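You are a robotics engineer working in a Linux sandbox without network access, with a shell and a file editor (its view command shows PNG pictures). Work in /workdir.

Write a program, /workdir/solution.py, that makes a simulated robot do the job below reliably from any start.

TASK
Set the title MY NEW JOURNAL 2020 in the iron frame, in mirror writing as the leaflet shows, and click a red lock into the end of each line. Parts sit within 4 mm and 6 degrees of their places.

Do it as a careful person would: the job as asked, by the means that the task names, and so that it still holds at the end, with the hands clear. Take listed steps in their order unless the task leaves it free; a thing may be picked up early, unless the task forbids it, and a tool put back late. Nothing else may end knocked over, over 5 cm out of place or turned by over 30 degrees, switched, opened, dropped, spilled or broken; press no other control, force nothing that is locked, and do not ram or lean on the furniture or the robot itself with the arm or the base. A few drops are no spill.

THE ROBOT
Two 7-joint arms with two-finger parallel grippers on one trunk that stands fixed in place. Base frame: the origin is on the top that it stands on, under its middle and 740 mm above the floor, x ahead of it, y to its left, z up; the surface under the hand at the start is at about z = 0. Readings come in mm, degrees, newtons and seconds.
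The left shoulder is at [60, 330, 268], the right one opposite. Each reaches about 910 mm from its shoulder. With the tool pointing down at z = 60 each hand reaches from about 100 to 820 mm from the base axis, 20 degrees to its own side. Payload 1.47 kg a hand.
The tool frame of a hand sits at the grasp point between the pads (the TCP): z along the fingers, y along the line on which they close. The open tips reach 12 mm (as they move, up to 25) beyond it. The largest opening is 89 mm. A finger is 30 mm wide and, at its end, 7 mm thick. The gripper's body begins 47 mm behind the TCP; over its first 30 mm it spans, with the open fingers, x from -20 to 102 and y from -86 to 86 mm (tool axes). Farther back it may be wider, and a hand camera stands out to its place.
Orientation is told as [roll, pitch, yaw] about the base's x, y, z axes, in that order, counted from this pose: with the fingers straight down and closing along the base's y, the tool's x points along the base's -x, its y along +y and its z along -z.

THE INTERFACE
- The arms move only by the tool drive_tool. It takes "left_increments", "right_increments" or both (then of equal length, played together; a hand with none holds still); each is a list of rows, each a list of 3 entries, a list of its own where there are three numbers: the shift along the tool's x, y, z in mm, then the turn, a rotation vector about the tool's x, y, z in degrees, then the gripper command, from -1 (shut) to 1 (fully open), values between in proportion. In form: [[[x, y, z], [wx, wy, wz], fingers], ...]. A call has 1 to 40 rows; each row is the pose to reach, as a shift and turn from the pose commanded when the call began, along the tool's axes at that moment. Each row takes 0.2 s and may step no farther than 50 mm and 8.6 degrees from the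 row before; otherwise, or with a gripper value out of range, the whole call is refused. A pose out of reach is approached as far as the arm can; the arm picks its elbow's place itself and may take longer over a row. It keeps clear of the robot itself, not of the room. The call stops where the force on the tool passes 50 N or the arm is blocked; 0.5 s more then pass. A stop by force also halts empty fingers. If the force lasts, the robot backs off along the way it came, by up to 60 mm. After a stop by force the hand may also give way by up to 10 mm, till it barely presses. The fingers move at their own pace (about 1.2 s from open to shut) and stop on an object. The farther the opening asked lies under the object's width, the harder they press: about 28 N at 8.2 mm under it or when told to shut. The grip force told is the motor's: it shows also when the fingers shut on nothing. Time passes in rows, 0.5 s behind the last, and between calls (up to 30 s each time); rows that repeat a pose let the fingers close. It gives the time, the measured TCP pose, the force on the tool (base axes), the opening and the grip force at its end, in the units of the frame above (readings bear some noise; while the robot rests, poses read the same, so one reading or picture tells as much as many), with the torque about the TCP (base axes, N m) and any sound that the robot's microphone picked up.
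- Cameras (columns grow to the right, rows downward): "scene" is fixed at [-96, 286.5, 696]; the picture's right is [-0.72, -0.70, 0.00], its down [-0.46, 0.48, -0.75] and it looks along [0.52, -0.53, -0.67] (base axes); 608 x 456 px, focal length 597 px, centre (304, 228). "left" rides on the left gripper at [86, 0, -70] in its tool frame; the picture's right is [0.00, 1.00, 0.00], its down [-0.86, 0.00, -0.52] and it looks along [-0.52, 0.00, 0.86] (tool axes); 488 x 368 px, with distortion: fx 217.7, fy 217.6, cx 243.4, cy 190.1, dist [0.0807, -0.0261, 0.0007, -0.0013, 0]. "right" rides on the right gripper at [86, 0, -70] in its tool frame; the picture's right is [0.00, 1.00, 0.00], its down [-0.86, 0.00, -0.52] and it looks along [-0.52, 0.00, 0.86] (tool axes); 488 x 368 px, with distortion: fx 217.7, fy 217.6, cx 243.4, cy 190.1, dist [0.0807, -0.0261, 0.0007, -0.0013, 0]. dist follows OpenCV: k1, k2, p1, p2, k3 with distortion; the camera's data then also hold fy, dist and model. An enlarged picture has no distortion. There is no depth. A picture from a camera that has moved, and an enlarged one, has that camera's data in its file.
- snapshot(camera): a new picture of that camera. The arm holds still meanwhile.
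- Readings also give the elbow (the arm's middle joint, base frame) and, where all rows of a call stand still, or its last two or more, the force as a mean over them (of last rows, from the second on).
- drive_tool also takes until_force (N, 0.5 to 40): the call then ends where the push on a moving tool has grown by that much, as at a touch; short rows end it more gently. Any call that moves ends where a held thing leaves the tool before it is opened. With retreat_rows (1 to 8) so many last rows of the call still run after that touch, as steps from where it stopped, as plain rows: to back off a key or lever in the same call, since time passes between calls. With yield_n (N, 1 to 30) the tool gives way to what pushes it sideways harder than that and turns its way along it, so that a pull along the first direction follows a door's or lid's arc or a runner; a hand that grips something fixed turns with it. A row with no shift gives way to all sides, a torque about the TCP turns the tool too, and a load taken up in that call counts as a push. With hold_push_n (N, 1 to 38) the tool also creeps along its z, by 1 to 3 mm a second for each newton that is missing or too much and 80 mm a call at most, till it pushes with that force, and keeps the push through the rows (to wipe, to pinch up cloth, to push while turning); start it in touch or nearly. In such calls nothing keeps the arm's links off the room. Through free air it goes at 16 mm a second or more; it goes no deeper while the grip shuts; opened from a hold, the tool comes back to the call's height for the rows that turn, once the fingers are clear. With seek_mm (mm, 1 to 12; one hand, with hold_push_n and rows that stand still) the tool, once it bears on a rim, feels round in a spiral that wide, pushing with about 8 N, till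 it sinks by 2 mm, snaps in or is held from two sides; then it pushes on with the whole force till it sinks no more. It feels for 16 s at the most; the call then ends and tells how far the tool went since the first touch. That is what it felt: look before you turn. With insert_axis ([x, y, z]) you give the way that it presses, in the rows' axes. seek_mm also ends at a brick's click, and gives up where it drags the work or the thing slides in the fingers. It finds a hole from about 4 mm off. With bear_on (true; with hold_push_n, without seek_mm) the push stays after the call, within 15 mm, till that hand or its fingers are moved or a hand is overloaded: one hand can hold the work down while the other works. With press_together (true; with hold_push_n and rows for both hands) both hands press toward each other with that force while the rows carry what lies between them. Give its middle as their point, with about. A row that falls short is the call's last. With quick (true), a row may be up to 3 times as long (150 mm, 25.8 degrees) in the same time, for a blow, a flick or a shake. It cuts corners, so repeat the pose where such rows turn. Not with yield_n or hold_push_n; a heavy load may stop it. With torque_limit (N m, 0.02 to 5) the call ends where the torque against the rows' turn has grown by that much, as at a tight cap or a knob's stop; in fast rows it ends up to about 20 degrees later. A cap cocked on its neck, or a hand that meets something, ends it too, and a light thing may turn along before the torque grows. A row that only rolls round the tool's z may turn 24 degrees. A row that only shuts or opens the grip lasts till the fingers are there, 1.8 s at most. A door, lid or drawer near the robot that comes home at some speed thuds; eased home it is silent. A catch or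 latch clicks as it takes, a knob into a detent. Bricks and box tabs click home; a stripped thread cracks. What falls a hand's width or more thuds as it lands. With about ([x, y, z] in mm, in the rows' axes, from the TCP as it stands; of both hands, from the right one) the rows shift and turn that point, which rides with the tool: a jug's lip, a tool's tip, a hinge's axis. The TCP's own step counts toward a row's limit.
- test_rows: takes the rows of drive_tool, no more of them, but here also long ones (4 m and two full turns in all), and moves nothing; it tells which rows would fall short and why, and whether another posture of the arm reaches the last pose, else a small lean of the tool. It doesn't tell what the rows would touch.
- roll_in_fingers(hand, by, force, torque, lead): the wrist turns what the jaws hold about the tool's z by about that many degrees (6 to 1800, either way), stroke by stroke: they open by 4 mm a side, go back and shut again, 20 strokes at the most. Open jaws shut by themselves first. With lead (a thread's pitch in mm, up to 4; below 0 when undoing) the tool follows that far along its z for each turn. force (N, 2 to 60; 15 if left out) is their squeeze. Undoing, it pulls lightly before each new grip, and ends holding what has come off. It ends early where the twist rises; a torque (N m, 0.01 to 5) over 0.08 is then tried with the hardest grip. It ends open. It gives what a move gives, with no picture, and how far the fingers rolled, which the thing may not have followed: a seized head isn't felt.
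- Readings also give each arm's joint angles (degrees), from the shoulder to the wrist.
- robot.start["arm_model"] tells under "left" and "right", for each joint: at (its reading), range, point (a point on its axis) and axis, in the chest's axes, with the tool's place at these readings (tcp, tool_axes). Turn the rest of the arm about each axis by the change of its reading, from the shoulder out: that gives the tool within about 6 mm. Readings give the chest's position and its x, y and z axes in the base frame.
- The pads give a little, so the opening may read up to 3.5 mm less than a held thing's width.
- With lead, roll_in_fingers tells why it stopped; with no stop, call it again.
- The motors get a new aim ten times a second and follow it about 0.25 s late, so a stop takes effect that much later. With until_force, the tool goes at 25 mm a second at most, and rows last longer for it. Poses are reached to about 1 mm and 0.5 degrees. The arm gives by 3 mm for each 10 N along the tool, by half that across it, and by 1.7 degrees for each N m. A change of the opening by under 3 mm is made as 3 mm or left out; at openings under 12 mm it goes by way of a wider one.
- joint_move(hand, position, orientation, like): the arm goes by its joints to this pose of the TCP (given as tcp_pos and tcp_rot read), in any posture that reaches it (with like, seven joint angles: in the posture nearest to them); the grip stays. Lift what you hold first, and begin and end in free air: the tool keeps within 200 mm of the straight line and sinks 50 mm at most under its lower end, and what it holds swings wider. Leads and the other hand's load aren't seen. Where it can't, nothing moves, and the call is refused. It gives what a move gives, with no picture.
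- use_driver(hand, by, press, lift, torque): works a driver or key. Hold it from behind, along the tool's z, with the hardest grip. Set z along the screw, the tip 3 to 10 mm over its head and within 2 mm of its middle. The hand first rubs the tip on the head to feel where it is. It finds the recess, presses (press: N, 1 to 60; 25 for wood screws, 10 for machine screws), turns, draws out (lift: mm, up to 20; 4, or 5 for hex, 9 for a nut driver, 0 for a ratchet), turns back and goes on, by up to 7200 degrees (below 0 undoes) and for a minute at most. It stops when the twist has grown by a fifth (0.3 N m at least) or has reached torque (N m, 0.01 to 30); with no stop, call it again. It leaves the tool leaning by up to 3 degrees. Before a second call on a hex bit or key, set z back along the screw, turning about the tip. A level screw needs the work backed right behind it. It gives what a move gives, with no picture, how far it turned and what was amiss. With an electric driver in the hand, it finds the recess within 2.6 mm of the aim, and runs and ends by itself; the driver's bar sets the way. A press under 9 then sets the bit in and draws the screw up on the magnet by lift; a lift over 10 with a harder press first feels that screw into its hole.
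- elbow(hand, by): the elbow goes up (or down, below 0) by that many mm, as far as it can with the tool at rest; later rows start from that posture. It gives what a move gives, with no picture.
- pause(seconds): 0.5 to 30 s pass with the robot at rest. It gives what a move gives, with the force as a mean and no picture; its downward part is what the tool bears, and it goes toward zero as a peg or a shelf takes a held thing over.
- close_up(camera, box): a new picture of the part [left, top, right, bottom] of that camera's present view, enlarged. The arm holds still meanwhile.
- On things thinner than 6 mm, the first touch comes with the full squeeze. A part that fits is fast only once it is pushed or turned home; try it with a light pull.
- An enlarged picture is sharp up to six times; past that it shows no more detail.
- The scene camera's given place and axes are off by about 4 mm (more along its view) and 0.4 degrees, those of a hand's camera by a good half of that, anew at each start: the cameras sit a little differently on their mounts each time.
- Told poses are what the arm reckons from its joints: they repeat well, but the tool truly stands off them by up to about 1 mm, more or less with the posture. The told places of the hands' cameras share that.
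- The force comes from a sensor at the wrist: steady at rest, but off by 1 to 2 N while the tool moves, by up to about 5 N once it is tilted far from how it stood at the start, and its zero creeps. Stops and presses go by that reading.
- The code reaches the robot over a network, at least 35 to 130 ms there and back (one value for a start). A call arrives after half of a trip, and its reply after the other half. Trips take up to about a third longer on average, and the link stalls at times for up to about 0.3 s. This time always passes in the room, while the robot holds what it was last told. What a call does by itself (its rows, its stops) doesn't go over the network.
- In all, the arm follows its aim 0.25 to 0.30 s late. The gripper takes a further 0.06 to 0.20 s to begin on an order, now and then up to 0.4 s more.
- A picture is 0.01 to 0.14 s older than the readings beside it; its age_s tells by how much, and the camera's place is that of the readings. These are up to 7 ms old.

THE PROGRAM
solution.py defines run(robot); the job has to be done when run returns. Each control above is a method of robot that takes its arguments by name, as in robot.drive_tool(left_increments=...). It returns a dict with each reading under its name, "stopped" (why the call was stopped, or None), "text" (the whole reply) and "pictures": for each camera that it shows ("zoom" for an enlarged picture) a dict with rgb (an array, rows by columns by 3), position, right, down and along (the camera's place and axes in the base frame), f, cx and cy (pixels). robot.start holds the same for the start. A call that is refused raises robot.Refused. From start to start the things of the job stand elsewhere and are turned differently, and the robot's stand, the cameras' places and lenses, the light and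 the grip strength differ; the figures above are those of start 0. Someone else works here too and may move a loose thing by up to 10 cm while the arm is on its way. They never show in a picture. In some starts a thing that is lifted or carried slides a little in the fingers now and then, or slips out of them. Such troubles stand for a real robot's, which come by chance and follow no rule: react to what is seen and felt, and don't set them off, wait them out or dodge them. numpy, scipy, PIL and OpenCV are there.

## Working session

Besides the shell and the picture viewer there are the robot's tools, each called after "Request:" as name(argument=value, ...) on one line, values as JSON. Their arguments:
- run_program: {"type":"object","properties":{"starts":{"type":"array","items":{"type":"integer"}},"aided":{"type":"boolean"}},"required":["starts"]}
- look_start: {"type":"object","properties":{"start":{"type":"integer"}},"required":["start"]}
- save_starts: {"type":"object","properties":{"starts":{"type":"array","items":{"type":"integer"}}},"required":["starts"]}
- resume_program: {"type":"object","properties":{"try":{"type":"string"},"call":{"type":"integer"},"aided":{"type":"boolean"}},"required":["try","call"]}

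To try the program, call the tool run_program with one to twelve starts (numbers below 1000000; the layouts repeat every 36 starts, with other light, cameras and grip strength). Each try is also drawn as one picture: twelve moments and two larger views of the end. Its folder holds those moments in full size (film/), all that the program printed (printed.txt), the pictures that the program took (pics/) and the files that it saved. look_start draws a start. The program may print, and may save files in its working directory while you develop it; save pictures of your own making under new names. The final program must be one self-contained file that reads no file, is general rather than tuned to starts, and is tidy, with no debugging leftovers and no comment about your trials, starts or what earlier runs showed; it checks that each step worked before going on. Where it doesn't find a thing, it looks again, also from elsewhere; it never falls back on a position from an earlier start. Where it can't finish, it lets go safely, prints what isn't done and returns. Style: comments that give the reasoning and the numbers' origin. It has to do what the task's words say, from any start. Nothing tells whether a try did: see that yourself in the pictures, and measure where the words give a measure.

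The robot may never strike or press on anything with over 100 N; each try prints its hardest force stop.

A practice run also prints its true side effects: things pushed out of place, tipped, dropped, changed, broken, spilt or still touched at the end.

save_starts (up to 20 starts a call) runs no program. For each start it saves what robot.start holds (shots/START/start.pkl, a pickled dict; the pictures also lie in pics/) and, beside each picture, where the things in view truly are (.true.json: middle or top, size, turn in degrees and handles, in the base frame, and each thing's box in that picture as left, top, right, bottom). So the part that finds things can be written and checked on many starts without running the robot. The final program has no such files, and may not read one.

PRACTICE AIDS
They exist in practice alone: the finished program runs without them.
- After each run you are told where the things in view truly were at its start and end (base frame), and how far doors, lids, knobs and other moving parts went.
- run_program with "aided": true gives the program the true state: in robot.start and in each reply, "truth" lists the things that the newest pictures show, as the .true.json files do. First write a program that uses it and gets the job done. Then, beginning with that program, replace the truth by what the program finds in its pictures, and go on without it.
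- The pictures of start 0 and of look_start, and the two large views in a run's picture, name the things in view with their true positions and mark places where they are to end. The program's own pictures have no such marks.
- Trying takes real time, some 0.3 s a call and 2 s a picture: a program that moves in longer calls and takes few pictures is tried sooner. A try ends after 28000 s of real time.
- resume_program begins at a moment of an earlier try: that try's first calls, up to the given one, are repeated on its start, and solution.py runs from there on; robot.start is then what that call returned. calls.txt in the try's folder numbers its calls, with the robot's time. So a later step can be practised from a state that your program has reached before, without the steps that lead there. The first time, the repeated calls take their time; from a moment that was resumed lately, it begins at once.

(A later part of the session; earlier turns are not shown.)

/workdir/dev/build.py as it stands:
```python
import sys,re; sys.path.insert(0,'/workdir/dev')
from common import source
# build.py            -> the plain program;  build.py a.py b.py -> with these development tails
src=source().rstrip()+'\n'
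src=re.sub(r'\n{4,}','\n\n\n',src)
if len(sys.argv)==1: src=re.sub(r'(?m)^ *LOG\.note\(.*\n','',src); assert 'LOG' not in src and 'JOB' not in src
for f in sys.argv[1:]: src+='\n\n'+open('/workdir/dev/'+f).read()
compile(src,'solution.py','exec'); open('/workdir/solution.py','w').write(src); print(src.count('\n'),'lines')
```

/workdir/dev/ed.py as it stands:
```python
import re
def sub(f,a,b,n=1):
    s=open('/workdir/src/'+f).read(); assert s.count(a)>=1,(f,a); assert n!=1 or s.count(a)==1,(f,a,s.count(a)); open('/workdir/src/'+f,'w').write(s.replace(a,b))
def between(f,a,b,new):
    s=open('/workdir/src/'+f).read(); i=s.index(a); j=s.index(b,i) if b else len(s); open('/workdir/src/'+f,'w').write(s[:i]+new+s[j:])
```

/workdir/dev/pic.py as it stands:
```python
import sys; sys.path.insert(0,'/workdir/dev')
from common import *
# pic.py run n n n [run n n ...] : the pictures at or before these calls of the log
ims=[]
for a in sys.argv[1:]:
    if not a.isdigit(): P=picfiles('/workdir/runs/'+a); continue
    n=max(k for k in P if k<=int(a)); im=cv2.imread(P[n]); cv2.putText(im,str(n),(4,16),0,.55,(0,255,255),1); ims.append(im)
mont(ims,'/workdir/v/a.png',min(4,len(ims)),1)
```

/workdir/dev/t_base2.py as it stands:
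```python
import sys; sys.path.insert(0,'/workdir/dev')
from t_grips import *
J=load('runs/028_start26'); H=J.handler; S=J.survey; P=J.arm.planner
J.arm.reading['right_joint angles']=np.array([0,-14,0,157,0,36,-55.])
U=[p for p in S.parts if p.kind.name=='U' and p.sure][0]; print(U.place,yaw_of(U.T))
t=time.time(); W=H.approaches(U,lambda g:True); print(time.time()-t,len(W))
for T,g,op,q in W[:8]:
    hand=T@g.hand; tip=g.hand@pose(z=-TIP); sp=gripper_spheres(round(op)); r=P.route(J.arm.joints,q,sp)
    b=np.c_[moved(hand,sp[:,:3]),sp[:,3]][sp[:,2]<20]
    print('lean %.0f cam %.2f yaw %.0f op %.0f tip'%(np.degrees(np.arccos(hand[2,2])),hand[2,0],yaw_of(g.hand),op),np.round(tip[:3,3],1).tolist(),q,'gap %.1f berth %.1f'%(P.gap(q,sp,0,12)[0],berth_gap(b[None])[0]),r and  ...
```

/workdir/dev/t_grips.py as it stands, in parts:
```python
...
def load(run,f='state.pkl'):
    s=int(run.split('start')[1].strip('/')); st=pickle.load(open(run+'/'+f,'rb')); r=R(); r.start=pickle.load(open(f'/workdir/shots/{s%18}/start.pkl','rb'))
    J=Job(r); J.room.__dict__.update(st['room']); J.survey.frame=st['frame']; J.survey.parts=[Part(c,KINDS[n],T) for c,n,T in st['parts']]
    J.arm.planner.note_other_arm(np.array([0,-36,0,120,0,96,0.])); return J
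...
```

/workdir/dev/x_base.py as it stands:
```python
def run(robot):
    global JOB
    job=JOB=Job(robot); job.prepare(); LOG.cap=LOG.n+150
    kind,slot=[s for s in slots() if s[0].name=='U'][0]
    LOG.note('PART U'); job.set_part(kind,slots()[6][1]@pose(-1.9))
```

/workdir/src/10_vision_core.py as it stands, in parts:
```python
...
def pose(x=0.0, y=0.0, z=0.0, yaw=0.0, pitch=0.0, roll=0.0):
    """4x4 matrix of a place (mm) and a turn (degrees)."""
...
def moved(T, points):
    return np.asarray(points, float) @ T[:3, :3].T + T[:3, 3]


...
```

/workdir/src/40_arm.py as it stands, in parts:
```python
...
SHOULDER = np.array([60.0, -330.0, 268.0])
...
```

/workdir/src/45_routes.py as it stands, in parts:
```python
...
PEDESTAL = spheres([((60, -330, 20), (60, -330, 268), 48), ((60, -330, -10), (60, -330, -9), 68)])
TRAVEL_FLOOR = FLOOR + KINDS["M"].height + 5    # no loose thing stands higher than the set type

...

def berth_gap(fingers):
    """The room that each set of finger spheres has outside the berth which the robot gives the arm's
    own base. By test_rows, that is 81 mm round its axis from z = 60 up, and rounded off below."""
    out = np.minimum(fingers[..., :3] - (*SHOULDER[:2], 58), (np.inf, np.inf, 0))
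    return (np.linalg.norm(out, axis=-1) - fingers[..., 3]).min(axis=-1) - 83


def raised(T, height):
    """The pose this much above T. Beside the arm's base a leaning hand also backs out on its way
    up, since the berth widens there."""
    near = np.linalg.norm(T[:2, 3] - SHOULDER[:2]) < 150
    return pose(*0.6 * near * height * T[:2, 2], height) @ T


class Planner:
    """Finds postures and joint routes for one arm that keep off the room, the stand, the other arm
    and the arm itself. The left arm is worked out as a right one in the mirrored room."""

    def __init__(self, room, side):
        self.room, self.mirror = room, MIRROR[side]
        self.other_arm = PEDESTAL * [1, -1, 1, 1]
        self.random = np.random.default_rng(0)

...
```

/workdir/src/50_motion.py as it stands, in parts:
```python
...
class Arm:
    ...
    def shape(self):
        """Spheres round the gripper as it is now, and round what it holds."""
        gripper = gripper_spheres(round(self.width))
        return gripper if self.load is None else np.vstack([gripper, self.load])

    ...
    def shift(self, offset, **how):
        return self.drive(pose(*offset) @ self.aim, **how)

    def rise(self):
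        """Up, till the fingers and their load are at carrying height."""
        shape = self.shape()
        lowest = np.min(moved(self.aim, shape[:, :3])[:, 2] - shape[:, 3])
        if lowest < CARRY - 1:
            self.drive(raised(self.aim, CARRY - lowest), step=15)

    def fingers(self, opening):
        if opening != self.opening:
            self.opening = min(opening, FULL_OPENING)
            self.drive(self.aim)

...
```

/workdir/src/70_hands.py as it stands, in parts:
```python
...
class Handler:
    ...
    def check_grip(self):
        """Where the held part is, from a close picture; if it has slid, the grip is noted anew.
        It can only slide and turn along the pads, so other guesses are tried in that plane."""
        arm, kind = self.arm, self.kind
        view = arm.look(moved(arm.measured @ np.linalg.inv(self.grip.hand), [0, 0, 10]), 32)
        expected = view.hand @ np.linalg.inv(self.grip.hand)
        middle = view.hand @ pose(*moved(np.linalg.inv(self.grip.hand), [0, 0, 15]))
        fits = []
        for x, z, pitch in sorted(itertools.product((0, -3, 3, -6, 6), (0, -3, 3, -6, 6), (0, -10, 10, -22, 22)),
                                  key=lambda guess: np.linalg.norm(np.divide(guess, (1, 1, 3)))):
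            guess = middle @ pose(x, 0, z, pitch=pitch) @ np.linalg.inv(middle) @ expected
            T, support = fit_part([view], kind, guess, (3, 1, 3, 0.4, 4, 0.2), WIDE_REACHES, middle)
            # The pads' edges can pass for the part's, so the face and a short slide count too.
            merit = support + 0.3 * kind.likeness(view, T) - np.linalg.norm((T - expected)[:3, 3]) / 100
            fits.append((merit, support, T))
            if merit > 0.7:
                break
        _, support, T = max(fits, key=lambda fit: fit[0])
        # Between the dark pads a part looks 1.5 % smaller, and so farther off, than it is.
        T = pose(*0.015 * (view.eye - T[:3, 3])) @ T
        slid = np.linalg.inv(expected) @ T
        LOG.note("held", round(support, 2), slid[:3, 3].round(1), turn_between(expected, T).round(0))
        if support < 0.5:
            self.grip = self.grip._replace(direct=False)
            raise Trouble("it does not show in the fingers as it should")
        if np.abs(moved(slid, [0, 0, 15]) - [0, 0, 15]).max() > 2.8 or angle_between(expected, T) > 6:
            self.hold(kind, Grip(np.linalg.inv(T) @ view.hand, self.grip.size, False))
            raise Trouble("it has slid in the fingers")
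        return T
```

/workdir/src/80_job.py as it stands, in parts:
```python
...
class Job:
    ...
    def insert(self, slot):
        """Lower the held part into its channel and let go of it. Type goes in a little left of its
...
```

```bash
cd /workdir && python3 - <<'E'
import sys; sys.path.insert(0,'/workdir/dev')
from ed import *
between('45_routes.py','def berth_gap','class Planner:','''def berth_gap(fingers):
    """The room that each set of finger spheres has outside the berth round the arm's own base."""
    out = np.minimum(fingers[..., :3] - (*SHOULDER[:2], 58), (np.inf, np.inf, 0))
    return (np.linalg.norm(out, axis=-1) - fingers[..., 3]).min(axis=-1) - BERTH


def raised(T, height):
    """The pose this much above T: plumb above it, but back along the fingers beside the arm's base,
    since the berth widens upwards."""
    if np.linalg.norm(T[:2, 3] - SHOULDER[:2]) < 150:
        return T @ pose(z=height / T[2, 2])
    return pose(z=height) @ T


''')
sub('45_routes.py','''TRAVEL_FLOOR =''','''# By test_rows, the robot keeps the fingers and their load 81 mm from the axis of the arm's own base
# from z = 60 up; below, that berth is rounded off.
BERTH = 83.0
TRAVEL_FLOOR =''')
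sub('50_motion.py','''        shape = self.shape()
        lowest =''','''        shape = self.shape()
        if self.load is not None:       # a part from beside the arm's base is drawn out of the berth first
            out = min(moved(self.aim, self.load[:, :3])[:, :2] - SHOULDER[:2], key=np.linalg.norm)
            if np.linalg.norm(out) < BERTH - 1:
                self.shift([*out * (BERTH / np.linalg.norm(out) - 1), 2], step=5)
        lowest =''')
E
grep -n "held" runs/033_start87/log.txt | sed -n 10,18p; python3 dev/pic.py 033_start87 427 434 445 452 463 470; sed -n '/PART L/,/PART 2/p' runs/033_start87/log.txt | grep -E "close|#" | cut -c1-100 | tr '\n' ';'
```

```text
441:   # held 0.78 [0.5 0.3 0.1] [-0.  1.  0.]
471:   # held 0.7 [-0.1 -0.4  1.1] [-0.  1.  0.]
506:   # held 0.73 [-0.4 -0.4  0.8] [-0.  2.  0.]
564:   # held 0.68 [ 3.  -0.1  2.4] [ 0. -0.  0.]
584:   # held 0.67 [ 3.  -0.1  2.1] [ 0. -0.  0.]
604:   # held 0.71 [ 2.6 -0.1  2.1] [ 0. -1.  0.]
655:   # held 0.59 [-0.3  0.2  0.7] [ 0. -1.  0.]
687:   # held 0.62 [ 1.4 -0.1  1.2] [-0.  2. -0.]
719:   # held 0.76 [ 1.1 -0.2  1.7] [ 0.  2. -0.]
   # PART L;412 close;   # refit 0.9;427 close;434 close;   # held 0.68 [ 3.  -0.1  2.4] [ 0. -0.  0.];   # TROUBLE L it has slid in the fingers;445 close;452 close;   # held 0.67 [ 3.  -0.1  2.1] [ 0. -0.  0.];   # TROUBLE L it has slid in the fingers;463 close;470 close;   # held 0.71 [ 2.6 -0.1  2.1] [ 0. -1.  0.];   # frame 0.95 [0.  0.1 0.1];   # seen [ 2.1 -0.8  1.8] 0.4;   # down 0 0 17.8;   # down 0 -0.7 11.5;   # slid 2.2;   # floor 10.3;482 close;   # seated L 0.48 [-0.8 -0.3  0.4];   # PART 2;
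```

View /workdir/v/a.png

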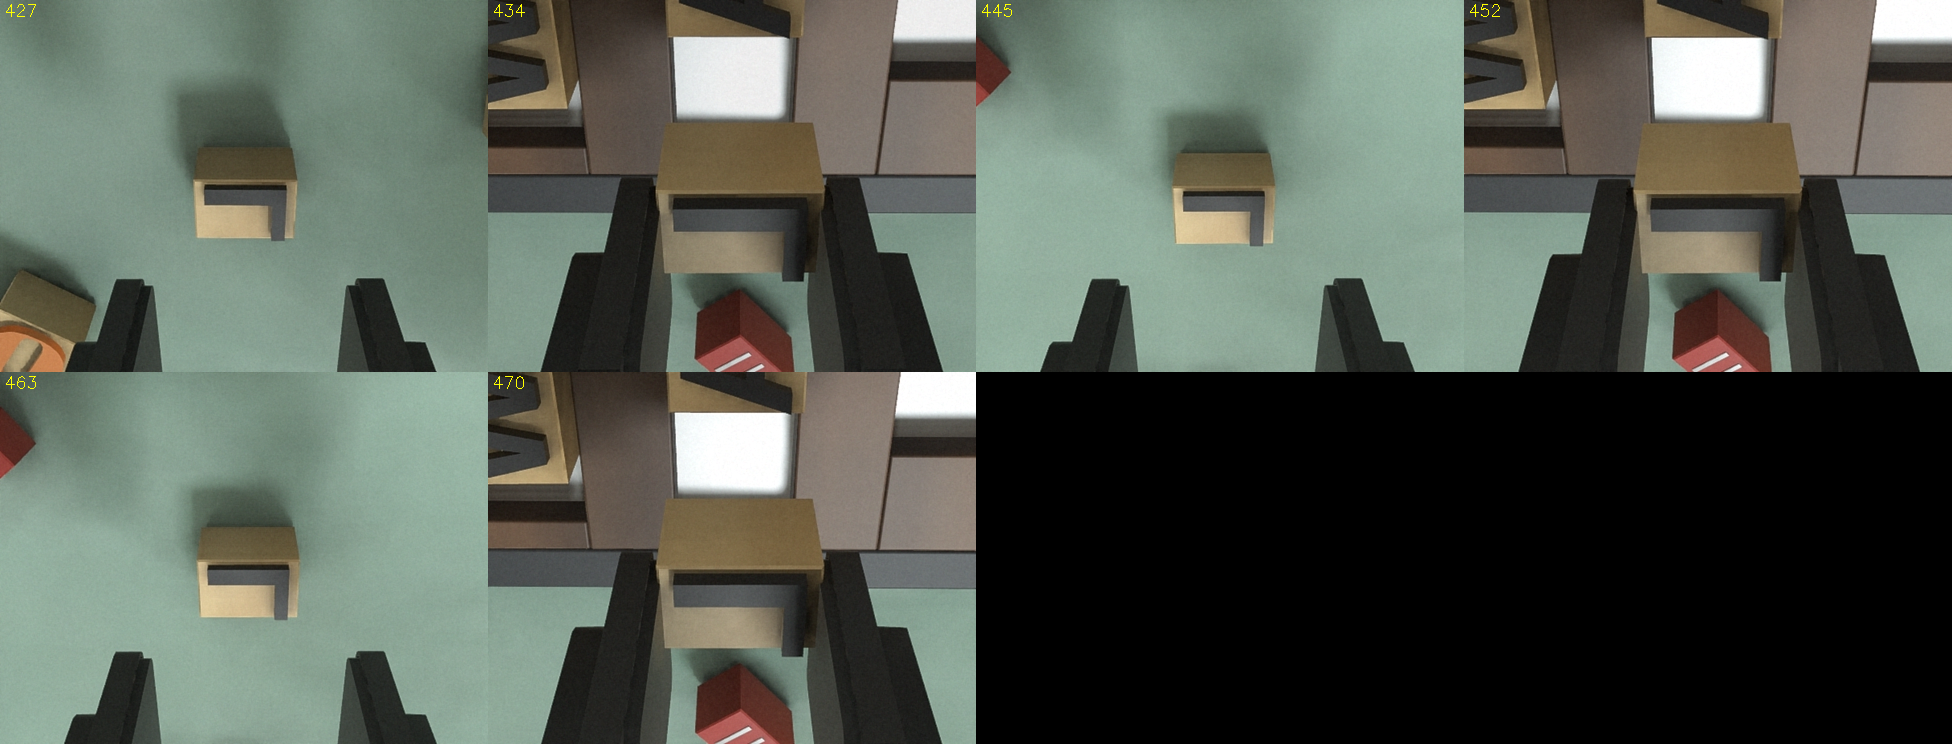

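```bash
cd /workdir && cat > dev/t_sight.py <<'E'
import re,glob,numpy as np
np.set_printoptions(suppress=True,precision=2,linewidth=150)
rows=[];tr=[]
for f in sorted(glob.glob('runs/02[2-5]*/log.txt')+glob.glob('runs/033*/log.txt')):
    cur=None; fy=None
    for l in open(f):
        m=re.match(r'\s+# mount.* frame \[.*\] (\S+) lacking',l)
        if m: fy=float(m[1])
        m=re.match(r'\d+ \w+ t\d+ (\[.*?\]) (\[.*?\])',l)
        if m: yaw=eval(m[2])[2]
        if '# PART' in l: name=l.split()[-1]
        m=re.match(r'\s+# held (\S+) \[(.*?)\] \[(.*?)\]',l)
        if m and fy is not None:
            d=np.array(m[2].split(),float); a=np.array(m[3].split(),float); s=-np.sign(np.cos(np.radians(yaw-fy)))
            cur=dict(f=f[5:16],n=name,s=s,d=d,a=a,al=(s*d[0]*86+d[2]*92)/126,ac=(s*d[0]*92-d[2]*86)/126)
        if cur and 'TROUBLE' in l: tr.append((cur,l.strip()[10:])); cur=None
        if cur and '# slid' in l: cur['slid']=float(l.split()[-1])
        if cur and '# floor' in l: cur['floor']=float(l.split()[-1]); rows.append(cur); cur=None
R=[r for r in rows if r['n']!='#' and 'slid' in r]
print(len(R)); 
for k in('al','ac','slid','floor'): v=np.array([r[k] for r in R]); print(k,v.mean().round(2),v.std().round(2),np.percentile(v,[0,1,5,95,99,100]))
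for s in(1,-1):
    Q=[r for r in R if r['s']==s]; A=np.array([[r['al'],r['ac'],1] for r in Q])
    for k in('slid','floor'):
        y=np.array([r[k] for r in Q]); c=np.linalg.lstsq(A,y,rcond=None)[0]; print(s,len(Q),k,c,y.std().round(2),(y-A@c).std().round(2))
for c,t in tr:
    if 'slid in' in t or 'does not show' in t: print(c['f'],c['n'],c['d'],c['a'],'al %.1f ac %.1f'%(c['al'],c['ac']))
for n in sorted(set(r['n'] for r in rows)):
    v=np.array([[r['al'],r['ac']] for r in rows if r['n']==n]); print(n,len(v),v.mean(0),v.std(0),end=' | ')
E
python3 dev/t_sight.py
```

```text
173
al 0.48 0.94 [-1.28 -1.2  -0.91  2.08  2.29  3.31]
ac -0.42 0.8 [-2.37 -2.05 -1.55  0.7   2.18  2.43]
slid 0.05 0.65 [-2.   -1.7  -1.1   0.94  1.76  2.2 ]
floor 8.71 0.72 [ 6.8   7.17  7.4   9.94 10.3  10.7 ]
1 92 slid [ 0.31 -0.1  -0.53] 0.7 0.65
1 92 floor [ 0.42 -0.18  8.63] 0.56 0.42
-1 81 slid [-0.22  0.09  0.4 ] 0.4 0.37
-1 81 floor [ 0.48 -0.27  8.18] 0.63 0.53
023_start41 L [-0.1  0.   2.2] [-0.  8. -0.] al 1.5 ac -1.6
024_start39 2 [2.4 0.3 2.6] [ 0.  2. -0.] al 3.5 ac -0.0
024_start49 0 [2.3 0.4 2.6] [-0.  2. -0.] al 3.5 ac -0.1
024_start49 0 [2.5 0.2 2.3] [-0.  2.  0.] al 3.4 ac 0.3
024_start51 L [-0.1  0.3  2.8] [-0.  7. -0.] al 2.0 ac -2.0
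024_start53 O [ 2.7 -0.2 -0.1] [ 0. -7. -0.] al 1.8 ac 2.0
024_start74 # [ 3.6  0.  -0.5] [-0. -2.  0.] al -2.8 ac -2.3
033_start87 L [ 3.  -0.1  2.4] [ 0. -0.  0.] al 3.8 ac 0.6
033_start87 L [ 3.  -0.1  2.1] [ 0. -0.  0.] al 3.6 ac 0.8
# 27 [-0.83 -0.75] [0.98 0.68] | * 12 [-0.42 -0.41] [0.52 0.68] | 0 19 [ 1.15 -0.24] [0.88 0.89] | 2 18 [ 1.07 -0.66] [0.81 0.75] | A 9 [ 0.42 -0.21] [0.89 0.92] | E 10 [ 0.57 -0.2 ] [1.03 0.65] | J 10 [ 0.79 -0.38] [0.63 0.72] | L 9 [ 1.16 -0.4 ] [1.28 0.7 ] | M 12 [ 0.5 -0.2] [0.87 0.9 ] | N 22 [ 0.25 -0.53] [0.74 0.68] | O 12 [ 0.44 -0.26] [0.73 0.6 ] | R 9 [-0.04 -0.46] [0.58 0.88] | U 9 [ 0.05 -0.43] [0.82 1.01] | W 10 [ 0.28 -0.85] [0.64 0.8 ] | Y 12 [-0.11 -0.5 ] [0.71 0.77] | 
```

```bash
cd /workdir && python3 - <<'E'
import sys; sys.path.insert(0,'/workdir/dev')
from ed import *
sub('70_hands.py','''        # Between the dark pads a part looks 1.5 % smaller, and so farther off, than it is.
        T = pose(*0.015 * (view.eye - T[:3, 3])) @ T
''','''        # Between the dark pads a part looks 1.5 % smaller, and so farther off, than it is. Its distance
        # is told from its size alone; by touch, only half of a small change in it is real.
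        sight = view.eye - T[:3, 3]
        nearer = 0.015 + (T - expected)[:3, 3] @ sight / (sight @ sight)
        T = pose(*(0.015 - np.clip(nearer / 2, -0.015, 0.015)) * sight) @ T
''')
E
python3 dev/build.py x_base.py log_tail.py; python3 dev/t_base2.py
```

```text
2000 lines
[ 113. -397.] -22.688415491811874
7.306897878646851 35
lean 35 cam 0.57 yaw 152 op 45 tip [0.0, 0.0, 13.9] [-52. -20.   2. 165.   0.  70.  -1.] gap 24.1 berth 1.1 1
lean 35 cam 0.57 yaw 152 op 45 tip [6.8, -3.6, 10.9] [-53. -17.   2. 163.   0.  69.  -1.] gap 31.7 berth 9.1 1
lean 35 cam 0.57 yaw 166 op 43 tip [9.4, -2.3, 10.9] [-42. -17.   1. 163.  -3.  69.  -3.] gap 28.1 berth 5.0 1
lean 35 cam 0.57 yaw 166 op 43 tip [5.5, -1.4, 10.9] [-43. -18.   2. 164.  -3.  69.  -3.] gap 24.1 berth 1.4 1
lean 45 cam -0.71 yaw -28 op 45 tip [0.0, 0.0, 16.0] [  28.  -24.  -82.  154.  -18.   79. -161.] gap 38.9 berth 1.6 1
lean 35 cam 0.57 yaw 152 op 39 tip [0.0, 0.0, 13.9] [-52. -20.   2. 165.   0.  70.  -1.] gap 23.5 berth 0.3 1
lean 35 cam 0.57 yaw 166 op 37 tip [9.4, -2.3, 10.9] [-42. -17.   1. 163.  -3.  69.  -3.] gap 28.1 berth 5.0 1
lean 55 cam -0.82 yaw -14 op 43 tip [9.4, -2.3, 14.7] [ 23.  25. -62. 141.  12.  84. 161.] gap 64.2 berth 6.6 2
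```

Request:
run_program(starts=[26,62,98])

```text
start 26: the program ran to its end; ended at 143 s after 99 calls; force stops 0; side effects: none; picture: runs/034_start26/film.png
truly, at the start (base frame, mm): iron type frame middle [354.0, -369.0, 9.0], turned -85.0 degrees; letter m block middle [202.0, -243.0, 12.0], turned 35.0 degrees; letter y block middle [417.0, -650.0, 12.0], turned 68.0 degrees; star block middle [123.0, -605.0, 12.0], turned -128.0 degrees; letter n block middle [365.0, -80.0, 12.0], turned 87.0 degrees; letter e block middle [255.0, -198.0, 12.0], turned 67.0 degrees; letter w block middle [341.0, -227.0, 12.0], turned 165.0 degrees; letter j block middle [148.0, -262.0, 12.0], turned -117.0 degrees; letter o block middle [239.0, -112.0, 12.0], turned -73.0 degrees; letter u block middle [112.0, -398.0, 12.0], turned -23.0 degrees; letter r block middle [103.0, -94.0, 12.0], turned -80.0 degrees; letter n block middle [576.0, -104.0, 12.0], turned -156.0 degrees; letter a block middle [91.0, -510.0, 12.0], turned -28.0 degrees; letter l block middle [285.0, -550.0, 12.0], turned -101.0 degrees; figure two block middle [475.0, -370.0, 12.0], turned -51.0 degrees; figure nought block middle [321.0, -663.0, 12.0], turned 157.0 degrees
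truly, at the end (base frame, mm): iron type frame middle [354.0, -369.0, 9.0], turned -85.0 degrees; letter m block middle [202.0, -243.0, 12.0], turned 35.0 degrees; letter y block middle [417.0, -650.0, 12.0], turned 68.0 degrees; letter n block middle [365.0, -80.0, 12.0], turned 87.0 degrees; letter e block middle [255.0, -198.0, 12.0], turned 67.0 degrees; letter w block middle [341.0, -227.0, 12.0], turned 165.0 degrees; letter j block middle [148.0, -262.0, 12.0], turned -117.0 degrees; letter o block middle [239.0, -112.0, 12.0], turned -73.0 degrees; letter u block middle [361.0, -436.0, 20.0], turned -85.0 degrees; letter r block middle [103.0, -94.0, 12.0], turned -80.0 degrees; letter n block middle [576.0, -104.0, 12.0], turned -156.0 degrees; letter l block middle [285.0, -550.0, 12.0], turned -101.0 degrees; figure two block middle [475.0, -370.0, 12.0], turned -51.0 degrees; figure nought block middle [321.0, -663.0, 12.0], turned 157.0 degrees; figure two block middle [462.0, -88.0, 12.0], turned -122.0 degrees; figure nought block middle [432.0, -505.0, 12.0], turned -115.0 degrees
calls 99 real 136 s cpu 27

start 62: the program ran to its end; ended at 152 s after 104 calls; force stops 0; side effects: none; picture: runs/034_start62/film.png
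truly, at the start (base frame, mm): iron type frame middle [354.0, -369.0, 9.0], turned -85.0 degrees; letter m block middle [202.0, -243.0, 12.0], turned 35.0 degrees; letter y block middle [417.0, -650.0, 12.0], turned 68.0 degrees; star block middle [123.0, -605.0, 12.0], turned -128.0 degrees; letter n block middle [365.0, -80.0, 12.0], turned 87.0 degrees; letter e block middle [255.0, -198.0, 12.0], turned 67.0 degrees; letter w block middle [341.0, -227.0, 12.0], turned 165.0 degrees; letter j block middle [148.0, -262.0, 12.0], turned -117.0 degrees; letter o block middle [239.0, -112.0, 12.0], turned -73.0 degrees; letter u block middle [112.0, -398.0, 12.0], turned -23.0 degrees; letter n block middle [576.0, -104.0, 12.0], turned -156.0 degrees; letter a block middle [91.0, -510.0, 12.0], turned -28.0 degrees; letter l block middle [285.0, -550.0, 12.0], turned -101.0 degrees; figure two block middle [475.0, -370.0, 12.0], turned -51.0 degrees; figure nought block middle [321.0, -663.0, 12.0], turned 157.0 degrees; figure two block middle [462.0, -88.0, 12.0], turned -122.0 degrees
truly, at the end (base frame, mm): iron type frame middle [354.0, -369.0, 9.0], turned -85.0 degrees; letter y block middle [417.0, -650.0, 12.0], turned 68.0 degrees; star block middle [123.0, -605.0, 12.0], turned -128.0 degrees; letter n block middle [365.0, -80.0, 12.0], turned 87.0 degrees; letter e block middle [255.0, -198.0, 12.0], turned 67.0 degrees; letter w block middle [341.0, -227.0, 12.0], turned 165.0 degrees; letter j block middle [148.0, -262.0, 12.0], turned -117.0 degrees; letter o block middle [239.0, -112.0, 12.0], turned -73.0 degrees; letter u block middle [360.0, -436.0, 20.0], turned -84.0 degrees; letter n block middle [576.0, -104.0, 12.0], turned -156.0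 degrees; letter a block middle [91.0, -510.0, 12.0], turned -28.0 degrees; letter l block middle [285.0, -550.0, 12.0], turned -101.0 degrees; figure two block middle [475.0, -370.0, 12.0], turned -51.0 degrees; figure nought block middle [321.0, -663.0, 12.0], turned 157.0 degrees; figure two block middle [462.0, -88.0, 12.0], turned -122.0 degrees; figure nought block middle [432.0, -505.0, 12.0], turned -115.0 degrees
calls 104 real 151 s cpu 28

start 98: the program ran to its end; ended at 162 s after 110 calls; force stops 0; side effects: none; picture: runs/034_start98/film.png
truly, at the start (base frame, mm): iron type frame middle [354.0, -369.0, 9.0], turned -85.0 degrees; letter m block middle [202.0, -243.0, 12.0], turned 35.0 degrees; letter y block middle [417.0, -650.0, 12.0], turned 68.0 degrees; star block middle [123.0, -605.0, 12.0], turned -128.0 degrees; letter n block middle [365.0, -80.0, 12.0], turned 87.0 degrees; letter e block middle [255.0, -198.0, 12.0], turned 67.0 degrees; letter w block middle [341.0, -227.0, 12.0], turned 165.0 degrees; letter j block middle [148.0, -262.0, 12.0], turned -117.0 degrees; letter o block middle [239.0, -112.0, 12.0], turned -73.0 degrees; letter u block middle [112.0, -398.0, 12.0], turned -23.0 degrees; letter r block middle [103.0, -94.0, 12.0], turned -80.0 degrees; letter n block middle [576.0, -104.0, 12.0], turned -156.0 degrees; letter a block middle [91.0, -510.0, 12.0], turned -28.0 degrees; letter l block middle [285.0, -550.0, 12.0], turned -101.0 degrees; figure two block middle [475.0, -370.0, 12.0], turned -51.0 degrees; figure nought block middle [321.0, -663.0, 12.0], turned 157.0 degrees
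truly, at the end (base frame, mm): iron type frame middle [354.0, -369.0, 9.0], turned -85.0 degrees; letter m block middle [202.0, -243.0, 12.0], turned 35.0 degrees; letter y block middle [417.0, -650.0, 12.0], turned 68.0 degrees; letter n block middle [365.0, -80.0, 12.0], turned 87.0 degrees; letter e block middle [255.0, -198.0, 12.0], turned 67.0 degrees; letter w block middle [341.0, -227.0, 12.0], turned 165.0 degrees; letter j block middle [148.0, -262.0, 12.0], turned -117.0 degrees; letter o block middle [239.0, -112.0, 12.0], turned -73.0 degrees; letter u block middle [360.0, -436.0, 20.0], turned -85.0 degrees; letter r block middle [103.0, -94.0, 12.0], turned -80.0 degrees; letter n block middle [576.0, -104.0, 12.0], turned -156.0 degrees; letter l block middle [285.0, -550.0, 12.0], turned -101.0 degrees; figure two block middle [475.0, -370.0, 12.0], turned -51.0 degrees; figure nought block middle [321.0, -663.0, 12.0], turned 157.0 degrees; figure two block middle [462.0, -88.0, 12.0], turned -122.0 degrees; figure nought block middle [432.0, -505.0, 12.0], turned -115.0 degrees
calls 110 real 152 s cpu 28
```

```bash
cd /workdir && python3 dev/build.py && cp solution.py dev/solution_035.py && awk 'length>118' solution.py | wc -l; python3 -m pyflakes solution.py 2>&1 | head; grep -n -E "open\(|import |LOG|pickle" solution.py
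```

```text
1931 lines
0
python3.13: No module named pyflakes
16:import collections
17:import contextlib
18:import copy
19:import functools
20:import itertools
22:import cv2
23:import numpy as np
24:from scipy.ndimage import (distance_transform_edt, gaussian_filter, grey_closing, maximum_filter,
26:from scipy.optimize import least_squares
27:from scipy.sparse.csgraph import dijkstra
28:from scipy.spatial.transform import Rotation
```

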